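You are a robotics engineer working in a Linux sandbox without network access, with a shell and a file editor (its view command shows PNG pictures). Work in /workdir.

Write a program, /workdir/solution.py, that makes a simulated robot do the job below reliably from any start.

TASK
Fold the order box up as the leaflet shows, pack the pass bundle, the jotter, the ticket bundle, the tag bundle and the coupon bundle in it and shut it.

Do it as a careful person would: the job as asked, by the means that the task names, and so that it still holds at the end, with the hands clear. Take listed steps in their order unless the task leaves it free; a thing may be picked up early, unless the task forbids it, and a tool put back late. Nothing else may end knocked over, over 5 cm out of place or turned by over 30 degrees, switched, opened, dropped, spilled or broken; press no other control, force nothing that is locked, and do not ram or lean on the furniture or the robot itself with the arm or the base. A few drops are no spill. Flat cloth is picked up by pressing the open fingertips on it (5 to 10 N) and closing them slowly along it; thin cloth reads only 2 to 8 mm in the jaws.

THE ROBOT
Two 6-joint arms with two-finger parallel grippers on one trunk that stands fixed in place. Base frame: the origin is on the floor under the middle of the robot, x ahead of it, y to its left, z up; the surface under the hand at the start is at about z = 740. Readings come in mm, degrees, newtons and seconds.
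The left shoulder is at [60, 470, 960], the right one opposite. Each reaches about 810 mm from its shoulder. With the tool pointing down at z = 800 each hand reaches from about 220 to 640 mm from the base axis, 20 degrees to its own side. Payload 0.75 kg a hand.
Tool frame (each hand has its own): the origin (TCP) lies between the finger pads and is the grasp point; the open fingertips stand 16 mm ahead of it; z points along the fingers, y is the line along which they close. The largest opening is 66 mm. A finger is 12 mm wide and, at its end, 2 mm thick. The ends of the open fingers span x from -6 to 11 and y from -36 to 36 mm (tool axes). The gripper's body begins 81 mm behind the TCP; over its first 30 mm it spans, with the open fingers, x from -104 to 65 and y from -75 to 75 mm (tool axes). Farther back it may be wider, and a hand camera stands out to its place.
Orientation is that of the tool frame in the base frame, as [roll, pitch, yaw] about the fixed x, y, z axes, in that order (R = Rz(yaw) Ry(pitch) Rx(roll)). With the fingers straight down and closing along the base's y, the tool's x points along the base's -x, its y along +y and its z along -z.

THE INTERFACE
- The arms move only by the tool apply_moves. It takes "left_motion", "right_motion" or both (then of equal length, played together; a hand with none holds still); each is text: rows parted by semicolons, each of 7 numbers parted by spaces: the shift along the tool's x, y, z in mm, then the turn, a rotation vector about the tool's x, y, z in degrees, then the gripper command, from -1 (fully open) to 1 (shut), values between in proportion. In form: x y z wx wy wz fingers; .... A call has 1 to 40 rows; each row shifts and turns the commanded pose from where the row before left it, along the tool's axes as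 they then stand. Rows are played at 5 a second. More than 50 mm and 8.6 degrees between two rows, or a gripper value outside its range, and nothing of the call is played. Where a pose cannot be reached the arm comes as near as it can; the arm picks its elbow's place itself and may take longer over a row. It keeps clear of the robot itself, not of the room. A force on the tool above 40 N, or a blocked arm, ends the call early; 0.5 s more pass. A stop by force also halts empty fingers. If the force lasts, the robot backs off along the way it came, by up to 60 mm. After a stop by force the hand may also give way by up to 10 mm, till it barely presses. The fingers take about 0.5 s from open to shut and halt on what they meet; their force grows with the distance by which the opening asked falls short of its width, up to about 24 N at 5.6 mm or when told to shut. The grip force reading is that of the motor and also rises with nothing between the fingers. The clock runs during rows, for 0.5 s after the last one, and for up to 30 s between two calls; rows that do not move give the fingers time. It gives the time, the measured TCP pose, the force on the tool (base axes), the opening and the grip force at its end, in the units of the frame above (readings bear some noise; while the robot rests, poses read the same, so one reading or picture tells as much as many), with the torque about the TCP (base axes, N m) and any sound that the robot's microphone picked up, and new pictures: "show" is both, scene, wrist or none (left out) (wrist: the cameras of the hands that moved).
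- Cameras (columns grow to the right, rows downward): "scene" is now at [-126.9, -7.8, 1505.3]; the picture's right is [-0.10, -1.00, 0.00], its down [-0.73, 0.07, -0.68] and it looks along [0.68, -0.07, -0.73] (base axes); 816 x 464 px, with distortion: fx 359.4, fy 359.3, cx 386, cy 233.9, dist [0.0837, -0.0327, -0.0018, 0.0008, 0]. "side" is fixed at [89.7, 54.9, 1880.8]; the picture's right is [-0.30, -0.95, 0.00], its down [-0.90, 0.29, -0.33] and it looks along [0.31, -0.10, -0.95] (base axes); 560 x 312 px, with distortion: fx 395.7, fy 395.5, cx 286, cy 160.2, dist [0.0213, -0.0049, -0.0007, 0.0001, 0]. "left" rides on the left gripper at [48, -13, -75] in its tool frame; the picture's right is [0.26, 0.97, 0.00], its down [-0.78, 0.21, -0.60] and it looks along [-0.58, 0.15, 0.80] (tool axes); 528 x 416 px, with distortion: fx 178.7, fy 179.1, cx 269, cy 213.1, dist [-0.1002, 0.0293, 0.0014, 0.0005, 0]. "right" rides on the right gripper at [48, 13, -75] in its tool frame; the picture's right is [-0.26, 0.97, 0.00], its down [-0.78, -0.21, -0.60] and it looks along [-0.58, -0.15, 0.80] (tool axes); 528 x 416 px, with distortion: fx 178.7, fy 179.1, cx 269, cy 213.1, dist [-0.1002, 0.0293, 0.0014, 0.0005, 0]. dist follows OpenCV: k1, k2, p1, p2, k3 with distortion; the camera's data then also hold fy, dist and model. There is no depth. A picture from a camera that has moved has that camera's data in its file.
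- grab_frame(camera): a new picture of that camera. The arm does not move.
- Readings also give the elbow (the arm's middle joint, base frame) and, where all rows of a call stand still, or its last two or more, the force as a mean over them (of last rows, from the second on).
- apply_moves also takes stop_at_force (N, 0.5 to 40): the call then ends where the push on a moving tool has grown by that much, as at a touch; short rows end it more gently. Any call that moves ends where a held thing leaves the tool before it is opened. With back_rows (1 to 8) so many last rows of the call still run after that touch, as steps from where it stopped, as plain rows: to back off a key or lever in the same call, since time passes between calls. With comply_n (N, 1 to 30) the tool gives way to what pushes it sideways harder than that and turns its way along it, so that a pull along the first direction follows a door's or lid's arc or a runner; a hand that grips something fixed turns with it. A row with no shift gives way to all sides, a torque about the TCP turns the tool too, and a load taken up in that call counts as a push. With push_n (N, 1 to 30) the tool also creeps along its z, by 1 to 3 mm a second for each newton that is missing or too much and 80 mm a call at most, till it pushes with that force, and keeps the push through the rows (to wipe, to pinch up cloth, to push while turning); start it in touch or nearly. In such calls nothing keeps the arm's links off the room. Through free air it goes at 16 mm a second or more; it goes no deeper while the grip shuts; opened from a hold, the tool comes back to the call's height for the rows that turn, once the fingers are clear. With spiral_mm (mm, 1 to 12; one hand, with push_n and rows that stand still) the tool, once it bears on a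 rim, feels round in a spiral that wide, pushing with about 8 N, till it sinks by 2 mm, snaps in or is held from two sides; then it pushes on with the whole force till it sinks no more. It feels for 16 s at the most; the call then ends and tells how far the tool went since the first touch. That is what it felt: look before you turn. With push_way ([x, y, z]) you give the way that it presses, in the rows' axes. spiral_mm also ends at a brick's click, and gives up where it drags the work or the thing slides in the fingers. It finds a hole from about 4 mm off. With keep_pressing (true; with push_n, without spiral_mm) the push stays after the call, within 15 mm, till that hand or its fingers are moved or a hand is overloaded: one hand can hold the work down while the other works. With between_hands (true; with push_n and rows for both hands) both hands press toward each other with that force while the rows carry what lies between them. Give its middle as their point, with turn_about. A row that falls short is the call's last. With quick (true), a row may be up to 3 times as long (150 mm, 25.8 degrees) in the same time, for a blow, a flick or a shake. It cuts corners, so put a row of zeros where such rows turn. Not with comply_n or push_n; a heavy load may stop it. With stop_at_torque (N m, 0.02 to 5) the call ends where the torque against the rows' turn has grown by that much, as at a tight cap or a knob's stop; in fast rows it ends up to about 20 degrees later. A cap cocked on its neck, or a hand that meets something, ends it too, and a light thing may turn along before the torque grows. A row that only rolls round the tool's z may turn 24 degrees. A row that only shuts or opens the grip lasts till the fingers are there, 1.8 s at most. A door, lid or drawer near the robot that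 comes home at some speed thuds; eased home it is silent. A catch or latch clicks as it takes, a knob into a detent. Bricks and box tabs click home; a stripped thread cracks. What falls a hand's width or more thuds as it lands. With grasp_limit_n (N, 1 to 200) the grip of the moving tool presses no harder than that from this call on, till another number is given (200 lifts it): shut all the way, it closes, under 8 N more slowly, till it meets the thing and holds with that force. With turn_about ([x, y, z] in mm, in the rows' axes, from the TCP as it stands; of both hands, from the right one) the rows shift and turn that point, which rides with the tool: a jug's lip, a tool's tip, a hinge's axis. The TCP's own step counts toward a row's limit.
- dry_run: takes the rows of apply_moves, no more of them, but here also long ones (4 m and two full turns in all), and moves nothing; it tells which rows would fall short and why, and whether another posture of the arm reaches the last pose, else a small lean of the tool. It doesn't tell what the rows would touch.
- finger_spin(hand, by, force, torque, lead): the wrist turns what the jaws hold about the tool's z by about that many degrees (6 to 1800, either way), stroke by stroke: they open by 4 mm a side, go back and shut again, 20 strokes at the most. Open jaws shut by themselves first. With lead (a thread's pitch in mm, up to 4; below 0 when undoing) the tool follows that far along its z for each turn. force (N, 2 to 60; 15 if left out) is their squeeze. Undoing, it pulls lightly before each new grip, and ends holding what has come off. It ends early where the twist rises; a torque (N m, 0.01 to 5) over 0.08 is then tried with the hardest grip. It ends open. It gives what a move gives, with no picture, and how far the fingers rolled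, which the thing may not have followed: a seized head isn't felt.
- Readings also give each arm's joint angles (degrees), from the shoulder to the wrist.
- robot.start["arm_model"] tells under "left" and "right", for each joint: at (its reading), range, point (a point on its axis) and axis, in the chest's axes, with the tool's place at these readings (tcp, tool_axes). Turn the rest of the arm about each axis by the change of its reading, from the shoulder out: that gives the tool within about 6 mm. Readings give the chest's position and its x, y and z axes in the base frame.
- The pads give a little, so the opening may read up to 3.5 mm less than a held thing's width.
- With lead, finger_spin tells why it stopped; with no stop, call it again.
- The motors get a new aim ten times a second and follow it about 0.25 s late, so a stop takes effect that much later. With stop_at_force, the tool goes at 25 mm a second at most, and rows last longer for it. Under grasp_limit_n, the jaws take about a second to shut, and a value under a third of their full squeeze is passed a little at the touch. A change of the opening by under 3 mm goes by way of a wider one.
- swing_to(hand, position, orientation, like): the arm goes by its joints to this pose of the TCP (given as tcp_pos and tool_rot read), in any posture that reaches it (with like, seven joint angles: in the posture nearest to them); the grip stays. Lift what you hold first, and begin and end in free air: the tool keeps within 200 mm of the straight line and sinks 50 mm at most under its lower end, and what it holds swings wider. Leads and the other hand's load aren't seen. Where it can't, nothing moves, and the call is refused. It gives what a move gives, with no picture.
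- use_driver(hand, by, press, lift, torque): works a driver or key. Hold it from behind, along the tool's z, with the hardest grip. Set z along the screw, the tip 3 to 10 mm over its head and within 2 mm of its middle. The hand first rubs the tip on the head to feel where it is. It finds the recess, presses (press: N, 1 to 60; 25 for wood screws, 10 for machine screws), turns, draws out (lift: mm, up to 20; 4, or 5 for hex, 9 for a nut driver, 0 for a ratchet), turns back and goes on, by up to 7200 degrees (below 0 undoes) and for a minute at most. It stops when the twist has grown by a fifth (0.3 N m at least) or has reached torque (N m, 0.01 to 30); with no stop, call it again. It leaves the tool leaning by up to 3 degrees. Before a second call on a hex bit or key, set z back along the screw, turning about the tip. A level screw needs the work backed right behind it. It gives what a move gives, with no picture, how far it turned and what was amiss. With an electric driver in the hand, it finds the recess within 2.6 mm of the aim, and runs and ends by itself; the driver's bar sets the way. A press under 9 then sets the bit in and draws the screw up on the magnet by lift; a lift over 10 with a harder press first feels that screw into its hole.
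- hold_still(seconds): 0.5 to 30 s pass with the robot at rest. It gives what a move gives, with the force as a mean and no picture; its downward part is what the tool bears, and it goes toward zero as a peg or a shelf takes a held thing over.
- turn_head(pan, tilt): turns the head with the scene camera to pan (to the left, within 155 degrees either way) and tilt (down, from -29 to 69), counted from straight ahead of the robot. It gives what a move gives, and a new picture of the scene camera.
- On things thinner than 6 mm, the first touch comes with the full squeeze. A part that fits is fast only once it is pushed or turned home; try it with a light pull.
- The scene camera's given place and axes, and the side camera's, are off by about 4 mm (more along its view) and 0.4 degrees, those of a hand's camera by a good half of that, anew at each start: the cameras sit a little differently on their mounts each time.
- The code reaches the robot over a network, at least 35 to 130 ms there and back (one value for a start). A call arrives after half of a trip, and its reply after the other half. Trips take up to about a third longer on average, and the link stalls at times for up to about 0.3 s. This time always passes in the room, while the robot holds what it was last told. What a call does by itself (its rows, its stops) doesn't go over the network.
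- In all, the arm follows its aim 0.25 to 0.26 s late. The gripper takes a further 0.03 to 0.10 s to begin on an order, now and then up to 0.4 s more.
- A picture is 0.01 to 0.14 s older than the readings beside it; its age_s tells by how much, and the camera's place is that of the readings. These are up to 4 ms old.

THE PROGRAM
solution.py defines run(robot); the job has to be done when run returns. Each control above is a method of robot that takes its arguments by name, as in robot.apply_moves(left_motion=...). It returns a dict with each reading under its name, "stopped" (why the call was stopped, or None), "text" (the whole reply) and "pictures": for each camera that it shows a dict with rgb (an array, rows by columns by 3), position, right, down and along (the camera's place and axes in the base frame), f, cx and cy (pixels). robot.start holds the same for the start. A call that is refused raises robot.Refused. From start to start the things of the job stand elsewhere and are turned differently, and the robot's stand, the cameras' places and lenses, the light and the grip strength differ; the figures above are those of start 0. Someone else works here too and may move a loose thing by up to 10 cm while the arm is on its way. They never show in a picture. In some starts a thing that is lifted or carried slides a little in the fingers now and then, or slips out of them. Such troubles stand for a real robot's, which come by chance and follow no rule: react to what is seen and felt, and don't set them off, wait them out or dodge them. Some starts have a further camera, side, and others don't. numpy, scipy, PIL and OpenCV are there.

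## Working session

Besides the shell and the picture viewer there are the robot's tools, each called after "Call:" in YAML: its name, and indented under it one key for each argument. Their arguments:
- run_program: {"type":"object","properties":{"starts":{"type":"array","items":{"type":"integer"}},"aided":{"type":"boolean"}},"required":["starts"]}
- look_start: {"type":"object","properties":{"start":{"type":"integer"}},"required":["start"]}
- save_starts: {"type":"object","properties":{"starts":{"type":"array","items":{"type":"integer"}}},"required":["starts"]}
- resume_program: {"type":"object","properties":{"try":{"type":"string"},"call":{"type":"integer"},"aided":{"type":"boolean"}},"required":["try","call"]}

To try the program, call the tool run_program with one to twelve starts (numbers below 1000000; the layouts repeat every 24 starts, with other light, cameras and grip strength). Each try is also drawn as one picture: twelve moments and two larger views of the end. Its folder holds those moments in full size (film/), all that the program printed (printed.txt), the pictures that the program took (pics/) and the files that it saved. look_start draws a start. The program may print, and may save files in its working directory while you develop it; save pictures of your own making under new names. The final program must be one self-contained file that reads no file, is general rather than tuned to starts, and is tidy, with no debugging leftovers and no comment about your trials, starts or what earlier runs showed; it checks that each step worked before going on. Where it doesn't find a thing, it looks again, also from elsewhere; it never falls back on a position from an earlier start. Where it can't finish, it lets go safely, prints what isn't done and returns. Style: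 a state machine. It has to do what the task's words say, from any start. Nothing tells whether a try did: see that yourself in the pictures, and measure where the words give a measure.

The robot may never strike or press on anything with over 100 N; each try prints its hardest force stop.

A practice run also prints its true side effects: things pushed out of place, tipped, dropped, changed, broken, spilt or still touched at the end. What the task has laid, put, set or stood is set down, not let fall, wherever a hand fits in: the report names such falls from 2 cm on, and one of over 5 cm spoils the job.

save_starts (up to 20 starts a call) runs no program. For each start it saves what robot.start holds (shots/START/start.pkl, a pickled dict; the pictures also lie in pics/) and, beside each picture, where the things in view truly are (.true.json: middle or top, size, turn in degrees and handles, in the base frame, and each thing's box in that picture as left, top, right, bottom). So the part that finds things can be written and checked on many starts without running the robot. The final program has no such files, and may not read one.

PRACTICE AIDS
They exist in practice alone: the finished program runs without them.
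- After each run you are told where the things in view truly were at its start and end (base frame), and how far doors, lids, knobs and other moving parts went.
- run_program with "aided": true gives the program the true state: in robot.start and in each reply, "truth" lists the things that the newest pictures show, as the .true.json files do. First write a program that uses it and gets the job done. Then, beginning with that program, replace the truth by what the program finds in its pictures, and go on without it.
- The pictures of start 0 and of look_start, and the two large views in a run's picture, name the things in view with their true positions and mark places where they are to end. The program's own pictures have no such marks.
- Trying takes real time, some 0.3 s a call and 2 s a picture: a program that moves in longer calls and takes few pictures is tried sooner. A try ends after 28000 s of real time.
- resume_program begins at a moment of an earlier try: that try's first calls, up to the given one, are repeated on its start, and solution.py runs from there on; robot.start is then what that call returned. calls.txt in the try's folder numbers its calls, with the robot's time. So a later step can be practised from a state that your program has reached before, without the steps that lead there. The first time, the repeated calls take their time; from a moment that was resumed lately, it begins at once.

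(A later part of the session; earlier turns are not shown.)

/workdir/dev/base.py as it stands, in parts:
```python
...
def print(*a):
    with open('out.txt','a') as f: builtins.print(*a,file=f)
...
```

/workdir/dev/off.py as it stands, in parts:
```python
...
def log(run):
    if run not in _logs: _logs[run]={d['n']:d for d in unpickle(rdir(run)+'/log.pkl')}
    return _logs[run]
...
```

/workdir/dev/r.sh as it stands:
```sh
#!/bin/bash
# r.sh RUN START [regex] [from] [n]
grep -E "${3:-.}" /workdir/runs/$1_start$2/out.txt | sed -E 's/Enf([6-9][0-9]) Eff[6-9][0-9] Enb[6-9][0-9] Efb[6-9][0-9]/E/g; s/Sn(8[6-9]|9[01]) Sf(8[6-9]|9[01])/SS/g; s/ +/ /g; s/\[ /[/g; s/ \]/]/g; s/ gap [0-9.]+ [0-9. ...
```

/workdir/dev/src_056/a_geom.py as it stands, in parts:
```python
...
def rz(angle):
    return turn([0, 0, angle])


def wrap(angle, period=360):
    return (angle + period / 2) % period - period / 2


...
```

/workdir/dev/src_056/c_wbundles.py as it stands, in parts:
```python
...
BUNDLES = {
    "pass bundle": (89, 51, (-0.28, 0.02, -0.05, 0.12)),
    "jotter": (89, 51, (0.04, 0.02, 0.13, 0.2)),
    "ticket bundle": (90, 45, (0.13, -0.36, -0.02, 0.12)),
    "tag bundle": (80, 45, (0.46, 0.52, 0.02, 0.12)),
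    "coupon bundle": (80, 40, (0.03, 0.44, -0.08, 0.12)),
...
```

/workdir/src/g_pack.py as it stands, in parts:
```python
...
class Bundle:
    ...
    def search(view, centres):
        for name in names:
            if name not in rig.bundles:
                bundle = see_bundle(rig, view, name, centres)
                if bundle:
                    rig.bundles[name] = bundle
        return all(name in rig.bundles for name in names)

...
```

View /workdir/pics/m.png

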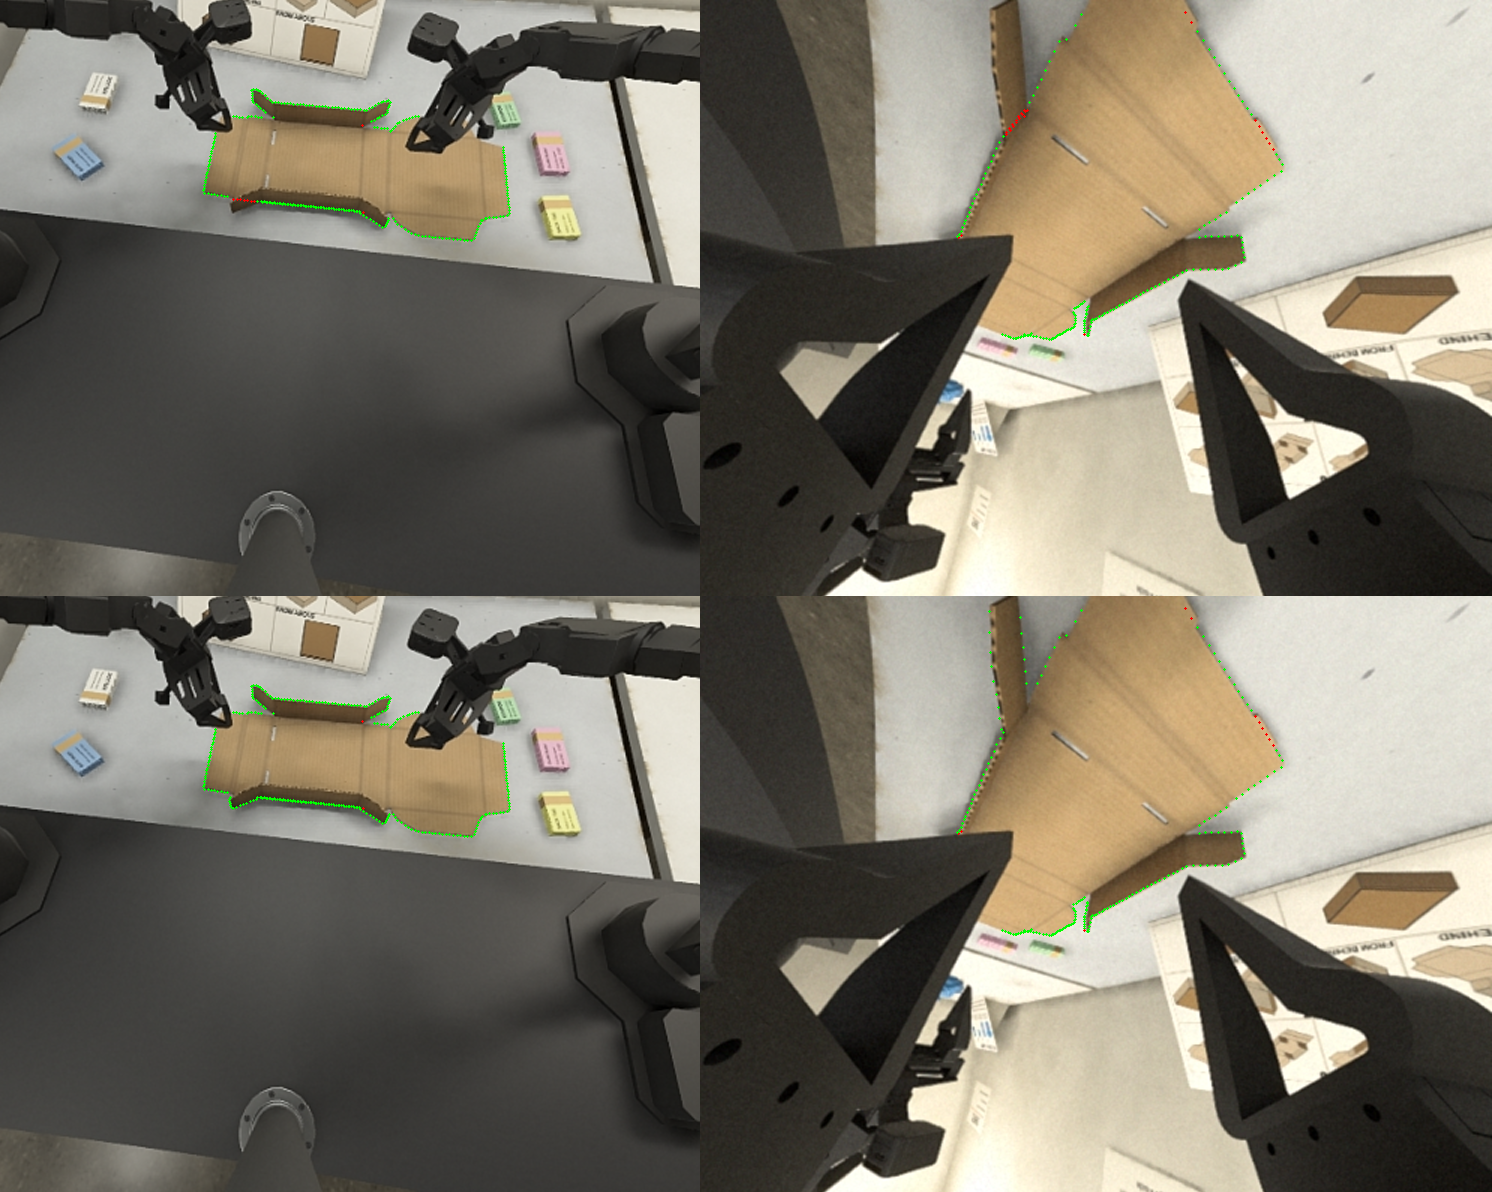

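```bash
cd /workdir && for s in 24 28 30 32 33; do echo "## $s"; grep -E '^  pinch |pinched|tipped|fit|MARK|fold .*short|TROUBLE' runs/058_start$s/out.txt | python3 -c "
import sys,re
key={\"('side', -1)\":'Sn',\"('side', 1)\":'Sf','top':'T',\"('wing', -1)\":'Wn',\"('wing', 1)\":'Wf','flap':'P'}
cur=None
for l in sys.stdin:
    l=re.sub(r' +',' ',l.strip()).replace('[ ','[')
    m=re.match(r'pinch (.*) (\[.*\])',l)
    if m: cur=key[m[1]]; print(cur,m[2],end=' '); continue
    if not cur: continue
    if l.startswith(('pinched','tipped')): print(l[0],l.split(' ',1)[1],end=' | ')
    elif l.startswith('PROBE'): print('T',re.findall(cur+r'-?\d+',l.split('||')[1]),end=' ')
    elif l.startswith('fit'): a,b=l.split('||'); print('fit',re.findall(cur+r'-?\d+',a),re.findall(cur+r'-?\d+',b),'dxy',[int(u)-int(v) for u,v in zip(re.search(r'\((\S+) (\S+)',a).groups(),re.search(r'\((\S+) (\S+)',b).groups())]); cur=None
    elif l.startswith('TROUBLE'): print(l[:60],end=' ')
" | tr -d "'"; done
```

```text
## 24
Sn [0.7 1.2 0.5] p [1.5 1.5 0.6] 56.6 11.9 | t 49.3 6.7 | T [Sn39] fit [Sn9] [Sn15] dxy [8, 4]
Sn [-0.6 -1.4 0.4] p [0.5 -0.5 0.4] 55.0 10.9 | t 45.4 6.7 | T [Sn54] fit [Sn18] [Sn24] dxy [9, 4]
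Sf [-0.1 -0.5 0.2] p [-1.3 -1.1 0.1] 58.1 11.8 | t 42.6 0.1 | T [Sf3] fit [Sf3] [Sf3] dxy [7, 4]
Sf [-0.4 -0.2 -0.1] p [-1.4 -0.7 -0.1] 57.6 12.1 | t 47.8 11.9 | T [Sf39] fit [Sf14] [Sf39] dxy [8, 4]
## 28
Sn [-0.4 0.6 -0.2] p [1.7 0.9 0. ] 56.8 9.7 | t 52.2 6.9 | T [Sn42] fit [Sn12] [Sn16] dxy [1, 1]
Sf [-1.2 -0.2 0.7] p [-0.4 -1. 0.8] 55.4 10.0 | t 45.3 0.1 | T [] fit [] [] dxy [1, 1]
Sf [-1.6 0.3 0.6] p [-1.1 0.5 0.7] 56.1 9.9 | t 50.1 5.0 | T [Sf41] fit [Sf15] [Sf41] dxy [0, 1]
T [0. -0.6 0.4] p [0.8 -0.6 0.3] 60.0 5.6 | t 56.4 5.9 | T [T30] fit [T8] [T9] dxy [2, 1]
T [-0.5 -0.2 0.2] p [-0.1 -0.2 0.4] 59.3 5.5 | t 55.9 5.1 | T [T37] fit [T12] [T13] dxy [1, 1]
Wn [1.1 1.2 1.7] p [2. 1.9 1.9] 50.4 9.4 | t 44.4 6.7 | T [Wn45] fit [Wn14] [Wn18] dxy [2, 1]
Wf [0.3 0.2 3. ] p [0.3 0.4 3. ] 50.8 9.3 | t 35.0 0.0 | T [Wf6] fit [Wf6] [Wf6] dxy [1, 0]
Wf [1. 1.6 3.1] p [0.5 1.7 3.2] 50.6 9.2 | t 41.9 5.1 | T [Wf43] fit [Wf21] [Wf43] dxy [1, 1]
P [1.9 1.9 2.7] p [2.9 2. 2.6] 47.8 9.4 | t 35.9 0.0 | T [] fit [] [] dxy [1, 1]
P [2.5 1.7 2.8] p [3.2 1.5 2.7] 48.5 10.0 | t 35.2 0.1 | T [] fit [] [] dxy [1, 1]
P [2.2 1.5 2.4] p [2.7 1.2 2.5] 48.3 9.9 | t 35.6 0.1 | T [P3] fit [P3] [P3] dxy [1, 1]
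P [2.3 1.4 2.5] p [3. 1.6 2.4] 48.1 8.4 | t 41.4 5.7 | T [P44] fit [P18] [P18] dxy [1, 2]
## 30
Sn [1.2 0.8 0.6] p [0.7 1.1 0.6] 55.1 9.3 | t 51.5 7.1 | T [Sn41] fit [Sn11] [Sn15] dxy [-3, 0]
Sf [-1.3 -0.5 0.3] p [-1.2 -0.5 0.4] 55.1 9.6 | t 40.0 0.1 | T [Sf14] fit [Sf14] [Sf14] dxy [-4, -1]
T [-1.4 -0.7 0.2] p [-1. -1. 0.5] 60.1 6.3 | t 56.5 7.4 | T [T29] fit [T8] [T9] dxy [-4, 0]
T [0.3 -0.7 0.3] p [0.7 -0.1 0.3] 58.0 8.7 | t 55.4 6.2 | T [T36] fit [T12] [T13] dxy [-5, -1]
Wn [1. 0.1 0.6] p [0.7 0.5 0.8] 48.6 9.2 | t 40.3 0.0 | T [] fit [] [] dxy [-2, 0]
Wn [0.5 1. 0.9] p [0.2 1.1 0.7] 49.0 9.5 | t 36.7 0.0 | T [Wn3] fit [Wn3] [Wn3] dxy [-2, -1]
Wn [0.7 0.2 0.9] p [0.6 0.7 0.8] 48.6 10.0 | t 43.9 6.3 | T [Wn46] fit [Wn14] [Wn18] dxy [-3, 0]
## 32
Sn [-0.4 -1.5 -0.7] p [1.5 -1.3 -0.4] 56.5 12.0 | TROUBLE 67 work stopped in row 7 (right hand): the force on  fit [Sn8] [Sn13] dxy [8, 0]
Sn [-0.6 1.1 -0.6] p [0.9 1.7 -0.2] 54.4 10.5 | t 46.1 7.6 | T [Sn53] fit [Sn18] [Sn22] dxy [8, 0]
Sf [-2.9 -0.5 -1.9] p [-1.9 -1.3 -1.5] 53.3 11.2 | t 40.0 0.2 | T [Sf9] fit [Sf10] [Sf9] dxy [6, 0]
T [-0.3 0.3 -1. ] p [0.2 -0.4 -0.6] 60.8 4.9 | t 58.0 5.7 | T [T30] fit [T7] [T9] dxy [7, 0]
T [0.2 0.1 -0.9] p [0.2 -2.9 -0.6] 64.4 5.7 | t 57.6 5.9 | T [T38] fit [T13] [T14] dxy [7, 0]
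Wn [-0.4 0.8 0.8] p [1.1 1.1 1. ] 51.8 11.1 | t 42.8 6.2 | T [Wn42] fit [Wn14] [Wn18] dxy [7, 1]
Wf [1.2 1.2 1.2] p [0.6 1.1 1.4] 51.8 11.3 | t 38.9 0.0 | T [] fit [] [] dxy [6, 0]
Wf [-0.4 0.6 1.2] p [-0.5 0.4 1.3] 50.0 12.3 | t 34.6 0.0 | T [] fit [] [] dxy [6, 0]
Wf [1.5 -0.1 1.4] p [0.8 -0.1 1.3] 52.6 11.1 | t 34.2 0.0 | T [] fit [] [] dxy [7, 0]
Wf [1.1 0.1 1.5] p [0.2 0.2 1.4] 51.1 10.9 | t 34.6 0.1 | T [Wf5] fit [Wf5] [Wf5] dxy [7, 0]
P [0.6 0.8 1.1] p [0.7 1.2 1. ] 49.7 11.9 | t 40.0 4.8 | T [P39] fit [P15] [P16] dxy [7, 0]
## 33
Sn [0.9 -0. 0.4] p [1. 0.3 0.4] 56.0 9.1 | t 51.5 6.9 | T [Sn42] fit [Sn11] [Sn16] dxy [1, 0]
Sf [0.1 0.7 0.6] p [0.2 0.4 0.7] 56.0 9.4 | t 51.5 6.3 | T [Sf41] fit [Sf16] [Sf41] dxy [0, 1]
T [0.2 -1.2 0.8] p [0.2 -1.4 0.9] 60.0 7.4 | t 56.5 7.5 | T [T24] fit [T9] [T6] dxy [1, 0]
Wn [1.1 1.1 0.5] p [0.8 0.9 0.7] 49.8 9.8 | t 36.8 0.2 | T [Wn2] fit [] [Wn2] dxy [1, 0]
Wn [0. 1. 0.7] p [0.6 1.4 1. ] 50.2 10.1 | t 45.8 6.6 | T [Wn46] fit [Wn14] [Wn18] dxy [1, 0]
Wf [0.9 1.6 0.8] p [0.1 1.6 0.6] 51.5 9.3 | t 37.0 0.0 | T [Wf18] fit [Wf18] [Wf18] dxy [1, 1]
P [0.6 1. 0.8] p [0.8 1.1 0.9] 50.2 9.9 | t 44.8 6.2 | T [P45] fit [P17] [P18] dxy [1, 1]
```

```bash
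cd /workdir && dev/r.sh 058 33 . 1 400 | awk '/MARK raise the back/{p=1} p' | grep -vE 'confirm|transfer' | cut -c1-130 | sed -n 2,60p
```

```text
 choose {'left': 20}
 drag grip 8.5 33.1
 PROBE gripped 453 || (404 31 0) F90 T86 I95 SS E
 PROBE dragged 455 || (356 -2 85) F90 T86 I95 SS E
 fit [80.1] (356 -1 84.3) F89 T81 I91 B37 L9 P54 Sn90 Sf92 Wn98 Wf98 E || (356 -2 85) F90 T86 I94 SS E
 see pass bundle left [347. 398. 38.] 0.80 rival 0.23 [0.8, 0.41] off [2.2 -0.4] 0 z0 tilt 0
 touch 0.4 [-1.5, 0.7, 11.4]
 see pass bundle left [367.9 173.4 10.7] 0.49 rival 0.10 [0.49, 0.15] off [1.9 -0.] -0 z31 tilt 1
 slid -1.8
 down [-1.5 0.5 -0.8]
 see pass bundle left [335.9 42.4 -5.7] 0.88 rival 0.74 [0.13, 0.88] off [1.6 2.5] -1 z3 tilt 0
== MARK pack the pass bundle call 475 t 829.3 (356 -1 84.3) F89 T81 I91 B37 L9 P54 Sn90 Sf92 Wn98 Wf98 E || (356 -2 85) F90 T86 I9
 see jotter left [473. 412. 24.] 0.64 rival 0.14 [0.64, 0.15] off [0.5 -1.3] 0 z0 tilt 0
 touch 0.6 [-0.5, -0.4, 8.4]
 see jotter left [368.7 176.1 4.6] 0.34 rival 0.11 [0.34, 0.2] off [1.8 2.] 1 z31 tilt 0
 slid 0.0
 down [-0.4 -0.1 -1.1]
 see jotter left [338.9 41.4 -5.7] 0.75 rival 0.40 [0.1, 0.75] off [0.6 2.5] 0 z19 tilt 0
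== MARK pack the jotter call 490 t 852.8 (356 -1 84.3) F89 T81 I91 B37 L9 P54 Sn90 Sf92 Wn98 Wf98 E || (356 -2 85) F90 T86 I94 B36
 see ticket bundle right [330. -431. -172.] 0.70 rival 0.20 [0.7, 0.26] off [0.2 1.] -1 z0 tilt 0
 touch 0.5 [-2.8, -1.9, 15.2]
 see ticket bundle right [329.5 -181.8 -178.4] 0.68 rival 0.07 [0.68, 0.01] off [0.4 -2.3] 1 z28 tilt 1
 slid 0.0
 down [-0.6 0.4 0.4]
 see ticket bundle right [330.8 -40.2 -183.7] 0.85 rival 0.25 [0.1, 0.85] off [-0.8 -0.8] 0 z3 tilt 0
== MARK pack the ticket bundle call 505 t 876.3 (356 -1 84.3) F89 T81 I91 B37 L9 P54 Sn90 Sf92 Wn98 Wf98 E || (356 -2 85) F90 T86 
 see tag bundle right [446. -431. 4.] 0.84 rival 0.24 [0.84, 0.07] off [2. -0.2] -1 z0 tilt 0
 touch 0.2 [-1.9, -1.2, 10.0]
 see tag bundle right [336.3 -182.5 -2.2] 0.72 rival 0.21 [0.72, 0.01] off [6.3 -0.3] -0 z31 tilt 1
 slid -6.0
 down [-1.1 -1.3 -2.2]
 see tag bundle right [321.8 -41.2 -5.7] 0.71 rival 0.04 [0.13, 0.71] off [-0.3 0.8] -1 z19 tilt 0
 see tag bundle right [321.8 -41.2 -4.] 0.70 rival 0.04 [0.18, 0.7] off [-0.3 0.8] 1 z19 tilt 0
 touch -2.6 [0.4, 1.5, 3.1]
 see tag bundle right [315.7 -28.6 -6.1] 0.34 rival 0.14 [0.34, 0.28] off [-6.4 12.9] -1 z68 tilt 0
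 slid 0.0
 down [-1.4 -2.3 -4.8]
 see tag bundle right [325.8 -42.2 -5.7] 0.56 rival 0.06 [0.05, 0.56] off [-3.4 1.4] 1 z19 tilt 0
== MARK pack the tag bundle call 535 t 921.5 (356 -1 84.3) F89 T81 I91 B37 L9 P54 Sn90 Sf92 Wn98 Wf98 E || (356 -2 85) F90 T86 I94
 choose {'right': 15}
 see coupon bundle right [578.3 -364.3 10.] 0.73 rival 0.32 [0.73, 0.06] off [1.1 -1.5] 0 z0 tilt 0
 touch 0.6 [-9.1, -2.6, 10.9]
 see coupon bundle right [348.1 -177.8 59.1] 0.57 rival 0.16 [0.57, 0.02] off [2.1 -1.1] 2 z28 tilt 2
 slid -1.9
 down [0.3 -0.5 -2.]
 see coupon bundle right [410.3 -7.8 84.3] 0.65 rival 0.26 [0.11, 0.65] off [3.3 -1.] -1 z3 tilt 0
== MARK pack the coupon bundle call 554 t 955.8 (356 -1 84.3) F89 T81 I91 B37 L9 P54 Sn90 Sf92 Wn98 Wf98 E || (357 -1 85) F90 T86 
 choose {'left': 20}
 drag grip 8.5 32.3
 PROBE gripped 560 || (356 -1 85) F90 T86 I94 SS E
 PROBE dragged 562 || (411 10 6) F90 T86 I95 SS E
 fit [82.] (411 11 5.2) F89 T81 I91 B37 L9 P54 Sn90 Sf92 Wn98 Wf98 E || (411 10 6) F89 T85 I94 B36 L5 P54 SS Wn90 Wf96 E
 choose {'right': 20}
 PROBE lid over 574 || (411 10 6) F90 T85 I94 B90 L71 P54 Wn90 Enf90 Eff90
 PROBE tucked 577 || (412 10 6) F90 T86 I94 B86 L77 P98 Wn90 Enf90 Eff90
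 PROBE entered 579 || (412 9 6) F89 T86 I94 B87 L84 P92 Wn90 Enf90 Eff90
 home [4.4 -3.8 3.7] [-0.5, -2.2, 6.3]
 PROBE home 582 || (412 9 6) F90 T86 I94 B89 L93 P87 Wn90 Enf90 Eff90
 fit [95.7 95.2 70.3 72.3 63.] (412 11 5.6) F89 T81 I91 B87 L91 P87 Sn90 Sf92 Wn98 Wf98 E || (412 9 6) F90 T86 I94 B88 L93 P87 Wn9
```

```bash
cd /workdir && cat > dev/bt.py <<'EOF'
"bt.py RUN:start [from]: bundles in the box frame whenever they change"
exec(open('/workdir/dev/off.py').read())
last={}; box=None
for n,d in log(sys.argv[1]).items():
    t=d.get('truth')
    if not t or not d['cams']: continue
    th={x['name']:x for x in (t['things'] if isinstance(t,dict) else t)}; box=th.get('order box',box)
    for name in BUNDLES:
        if name in th and box and n>=int((sys.argv+[0])[2]):
            p=np.r_[(np.array(th[name]['centre'])-box['centre'])@rz(box['yaw']+180),wrap(th[name]['yaw']-box['yaw'],180)].round()
            if abs(p[:2]).max()<100 and (name not in last or abs(p-last[name])[:3].max()>2): print(n,name[:4],p,end='; '); last[name]=p
print()
EOF
python3 dev/bt.py 58:33 440
```

```text
469 pass [ 38.  23.  75. -90.]; 475 pass [ 40.  26.  10. -90.]; 484 jott [39. 23. 75. 89.]; 490 jott [39. 22. 26. 89.]; 499 tick [-41.  23.  70. -89.]; 505 tick [-41.  23.  10. -89.]; 514 tag  [-41.  31.  74. -90.]; 520 tag  [-43.  30.  26. -90.]; 527 tick [-43.  22.  59. -89.]; 527 tag  [-43.  31.  75. -90.]; 529 tick [-41.  13.  60. -90.]; 529 tag  [-42.  21.  76.  89.]; 535 tick [-44.  15.  10.  89.]; 535 tag  [-44.  23.  26.  88.]; 548 coup [ -5. -54.  71.  -1.]; 554 tag  [-46.  34.  26. -87.]; 554 coup [ -5. -53.  10.   0.]; 
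```

```bash
cd /workdir && ls && ls src dev && wc -l src/* && cat src/a_geom* src/b_box*
```

```text
dev
pics
runs
shots
solution.py
src
start0
dev:
b.py
base.py
bt.py
e1.py
e10.py
e11.py
e12.py
e13.py
e14.py
e15.py
e16.py
e17.py
e18.py
e19.py
e2.py
e20.py
e21.py
e22.py
e23.py
e24.py
e3.py
e4.py
e5.py
e6.py
e7.py
e8.py
e9.py
fake.py
fit1.py
fit2.pkl
fit2.py
fit3.py
fit4.py
fit5.py
fit6.py
fit7.py
full.py
g.sh
harness.py
kin.py
l.py
m.py
mosaic.py
o.sh
off.py
old_e_steps.py
part.py
q.sh
r.sh
s.sh
src_055
src_056
src_old
sub.py
t1.py
t10.py
t11.py
t12.py
t13.py
t14.py
t15.py
t16.py
t17.py
t18.py
t19.py
t2.py
t20.py
t3.py
t4.py
t5.py
t6.py
t7.py
t8.py
t9.py
u.py
v.py
w.py

src:
a_geom.py
b_box.py
c_vision.py
c_wbundles.py
d_arm.py
e_plan.py
f_steps.py
g_fold.py
g_pack.py
h_lid.py
i_job.py
  104 src/a_geom.py
  100 src/b_box.py
  288 src/c_vision.py
   81 src/c_wbundles.py
  192 src/d_arm.py
  158 src/e_plan.py
  179 src/f_steps.py
  253 src/g_fold.py
  262 src/g_pack.py
  119 src/h_lid.py
  150 src/i_job.py
 1886 total
import re
from collections import Counter, namedtuple
from itertools import product

import cv2
import numpy as np
from scipy.fft import irfft2, next_fast_len, rfft2
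from scipy.ndimage import map_coordinates
from scipy.spatial.distance import cdist
from scipy.spatial.transform import Rotation

# ---------------------------------------------------------------- geometry
# Lengths are in mm, angles in degrees, forces in newtons.

HANDS = ("left", "right")
TABLE = 740.0
RAD = np.pi / 180


def vec(*values):
    return np.array(values, float)


def unit(v):
    return v / (np.linalg.norm(v, axis=-1, keepdims=True) + 1e-12)


def turn(rotvec):
    """Rotation matrix of a rotation vector."""
    return cv2.Rodrigues(np.asarray(rotvec, float) * RAD)[0]


def rotvec(matrix):
    return Rotation.from_matrix(matrix).as_rotvec() / RAD


def rx(angle):
    return turn([angle, 0, 0])


def ry(angle):
    return turn([0, angle, 0])


def rz(angle):
    return turn([0, 0, angle])


def wrap(angle, period=360):
    return (angle + period / 2) % period - period / 2


UP = vec(0, 0, 1)
DOWN = ry(180)

# -------------------------------------------------------------- kinematics

SHOULDER = {"left": vec(60, 470, 960), "right": vec(60, -470, 960)}
UPPER_ARM, FOREARM, HAND, ELBOW_OFFSET = 305.94, 300.0, 199.7, 11.31
FINGER_TIP = 16.0
WIDEST = 66.0


def chain(hand, q):
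    """TCP, tool axes, and a point on each joint's axis with its direction."""
    shoulder = SHOULDER[hand]
    waist = rz(q[0])
    elbow = shoulder + waist @ ry(q[1] + ELBOW_OFFSET)[:, 2] * UPPER_ARM
    fore = waist @ ry(q[1] + q[2])
    wrist = elbow + fore[:, 2] * FOREARM
    rolled = fore @ rz(q[3])
    tool = rolled @ ry(q[4]) @ rz(q[5])
    points = np.array([shoulder, shoulder, elbow, wrist, wrist, wrist])
    axes = np.array([UP, waist[:, 1], waist[:, 1], fore[:, 2], rolled[:, 1], tool[:, 2]])
    return wrist + tool[:, 2] * HAND, tool, points, axes


def joint_angles(hand, position, axes):
    """Inverse kinematics with the elbow up and the wrist not flipped."""
    d = position - axes[:, 2] * HAND - SHOULDER[hand]
    span = min(np.linalg.norm(d), UPPER_ARM + FOREARM - 0.2)
    waist = np.arctan2(d[1], d[0]) / RAD
    lean = np.arctan2(np.hypot(d[0], d[1]), d[2])
    lean -= np.arccos((UPPER_ARM**2 + span**2 - FOREARM**2) / (2 * UPPER_ARM * span))
    bend = np.pi - np.arccos((UPPER_ARM**2 + FOREARM**2 - span**2) / (2 * UPPER_ARM * FOREARM))
    m = (rz(waist) @ ry((lean + bend) / RAD)).T @ axes
    wrist = vec(np.arctan2(m[1, 2], m[0, 2]), np.arccos(np.clip(m[2, 2], -1, 1)),
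                np.arctan2(m[2, 1], -m[2, 0])) / RAD
    return np.r_[waist, lean / RAD - ELBOW_OFFSET, bend / RAD + ELBOW_OFFSET, wrist]


def reach_margin(hand, position, axes):
    """How far (roughly in degrees) a pose lies inside the arm's limits."""
    q = joint_angles(hand, position, axes)
    span = np.linalg.norm(position - axes[:, 2] * HAND - SHOULDER[hand])
    return min((604 - span) / 3, 70 - q[1], q[1] + 104, 178 - q[2], 126 - q[4], q[4] - 5,
               175 - abs(q[3]), 175 - abs(q[5]))


def read_pose(reply, hand):
    axes = Rotation.from_euler("xyz", reply[hand + "_tool_rot"], degrees=True).as_matrix()
    return np.array(reply[hand + "_tcp_pos"], float), axes


# ------------------------------------------------------------ the box model
# Box frame: the origin lies on the table under the middle of the base,
# X points to the far side wall, Y to the front wall, Z up.

CARD = 3.0
SIDE_X, WALL_Y, EAR_Y, WALL_HEIGHT = 96.5, 91.5, 88.0, 51.0
TOP_Y, INNER_Y, INNER_END = 142.5, 149.2, 198.4
LID_Y, WING_X, WING_END, FLAP_Y, FLAP_END = -142.6, 91.8, 135.2, -315.7, -359.0
NEAR, FAR = -1, 1
FRONT, BACK = 1, -1


class Panel:
    """A convex piece of the blank, hinged to its parent."""

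    def __init__(self, parent, hinge, outward, outline):
        self.parent = parent
        self.hinge = vec(*hinge, 0)
        self.axis = np.cross(vec(*outward, 0), UP)
        self.corners = np.array(outline, float)
        self.sides = np.roll(self.corners, -1, 0) - self.corners
        normals = unit(self.sides[:, ::-1] * [1, -1])
        self.normals = normals * np.sign(normals[0] @ (self.corners[0] - self.corners.mean(0)))
        self.limits = (self.normals * self.corners).sum(1)
        spans = [np.linspace(a, b, 2 + int((b - a) / 15)) for a, b in zip(self.corners.min(0), self.corners.max(0))]
        grid = np.stack(np.meshgrid(*spans, [0]), -1).reshape(-1, 3)
        self.grid = grid[self.contains(grid, 4)]

    def contains(self, points, margin=0.0):
        return (points[..., :2] @ self.normals.T < self.limits + margin).all(-1)


def make_panels():
    def both(*half):
        return list(half) + [(-x, y) for x, y in half[::-1]]

    panels = {
        "base": Panel(None, (0, 0), (0, 1), both((SIDE_X, -WALL_Y), (SIDE_X, WALL_Y))),
        "front": Panel("base", (0, WALL_Y), (0, 1), both((97.5, WALL_Y), (97.5, TOP_Y))),
        "top": Panel("front", (0, TOP_Y), (0, 1), both((93.5, TOP_Y), (93.5, INNER_Y))),
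        "inner": Panel("top", (0, INNER_Y), (0, 1), both((93.6, INNER_Y), (91.1, INNER_END))),
        "back": Panel("base", (0, -WALL_Y), (0, -1), both((97.5, -WALL_Y), (97.5, LID_Y))),
        "lid": Panel("back", (0, LID_Y), (0, -1), both((WING_X, LID_Y), (WING_X, FLAP_Y))),
        "flap": Panel("lid", (0, FLAP_Y), (0, -1), both((87.2, FLAP_Y), (76.2, FLAP_END))),
    }
    side = [(SIDE_X, -EAR_Y), (147.6, -EAR_Y), (147.6, EAR_Y), (SIDE_X, EAR_Y)]
    ear = [(99.6, EAR_Y), (145.7, EAR_Y), (145.7, 128.5), (135, 147.6), (99.6, 147.6)]
    wing = [(WING_X, -145), (113.8, -161.2), (127.3, -179.7), (WING_END, -197),
            (WING_END, -293.4), (WING_X, -309.7)]
    for s in (NEAR, FAR):
        panels["side", s] = Panel("base", (s * SIDE_X, 0), (s, 0), [(s * x, y) for x, y in side])
        panels["wing", s] = Panel("lid", (s * WING_X, 0), (s, 0), [(s * x, y) for x, y in wing])
        for e in (FRONT, BACK):
            panels["ear", s, e] = Panel(("side", s), (0, e * EAR_Y), (0, e),
                                        [(s * x, e * y) for x, y in ear])
    return panels


PANELS = make_panels()
NAMES = list(PANELS)


def panel_frames(place, angles):
    """For each panel the axes and origin that carry its flat drawing into the room."""
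    frames = {"base": (rz(place[2]), vec(place[0], place[1], TABLE + CARD / 2))}
    for name, angle in zip(NAMES[1:], angles):
        panel = PANELS[name]
        axes, origin = frames[panel.parent]
        folded = axes @ turn(panel.axis * angle)
        frames[name] = folded, origin + (axes - folded) @ panel.hinge
    return frames


def make_rim():
    """Points along all panels' edges: panel number, place and outward normal."""
    rim = []
    for number, panel in enumerate(PANELS.values()):
        for corner, side, normal in zip(panel.corners, panel.sides, panel.normals):
            length = np.linalg.norm(side)
            for along in np.linspace(3, length - 3, int(length / 6) if length > 12 else 0):
                rim.append([number, *(corner + side * along / length), 0, *normal, 0])
    rim = np.array(rim)
    return rim[:, 0].astype(int), rim[:, 1:4], rim[:, 4:]


RIM_PANEL, RIM_POINT, RIM_NORMAL = make_rim()


def card_depth(frames, eye, rays):
    """Distance along each ray to the nearest panel (inf where it meets none)."""
    depth = np.full(len(rays), np.inf)
    for name, (axes, origin) in frames.items():
        start, way = (eye - origin) @ axes, rays @ axes
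        for face in (-CARD / 2, CARD / 2):
            distance = (face - start[2]) / (way[:, 2] + 1e-9)
            hit = (distance > 0) & PANELS[name].contains(start + distance[:, None] * way)
            depth = np.where(hit, np.minimum(depth, distance), depth)
    return depth
```

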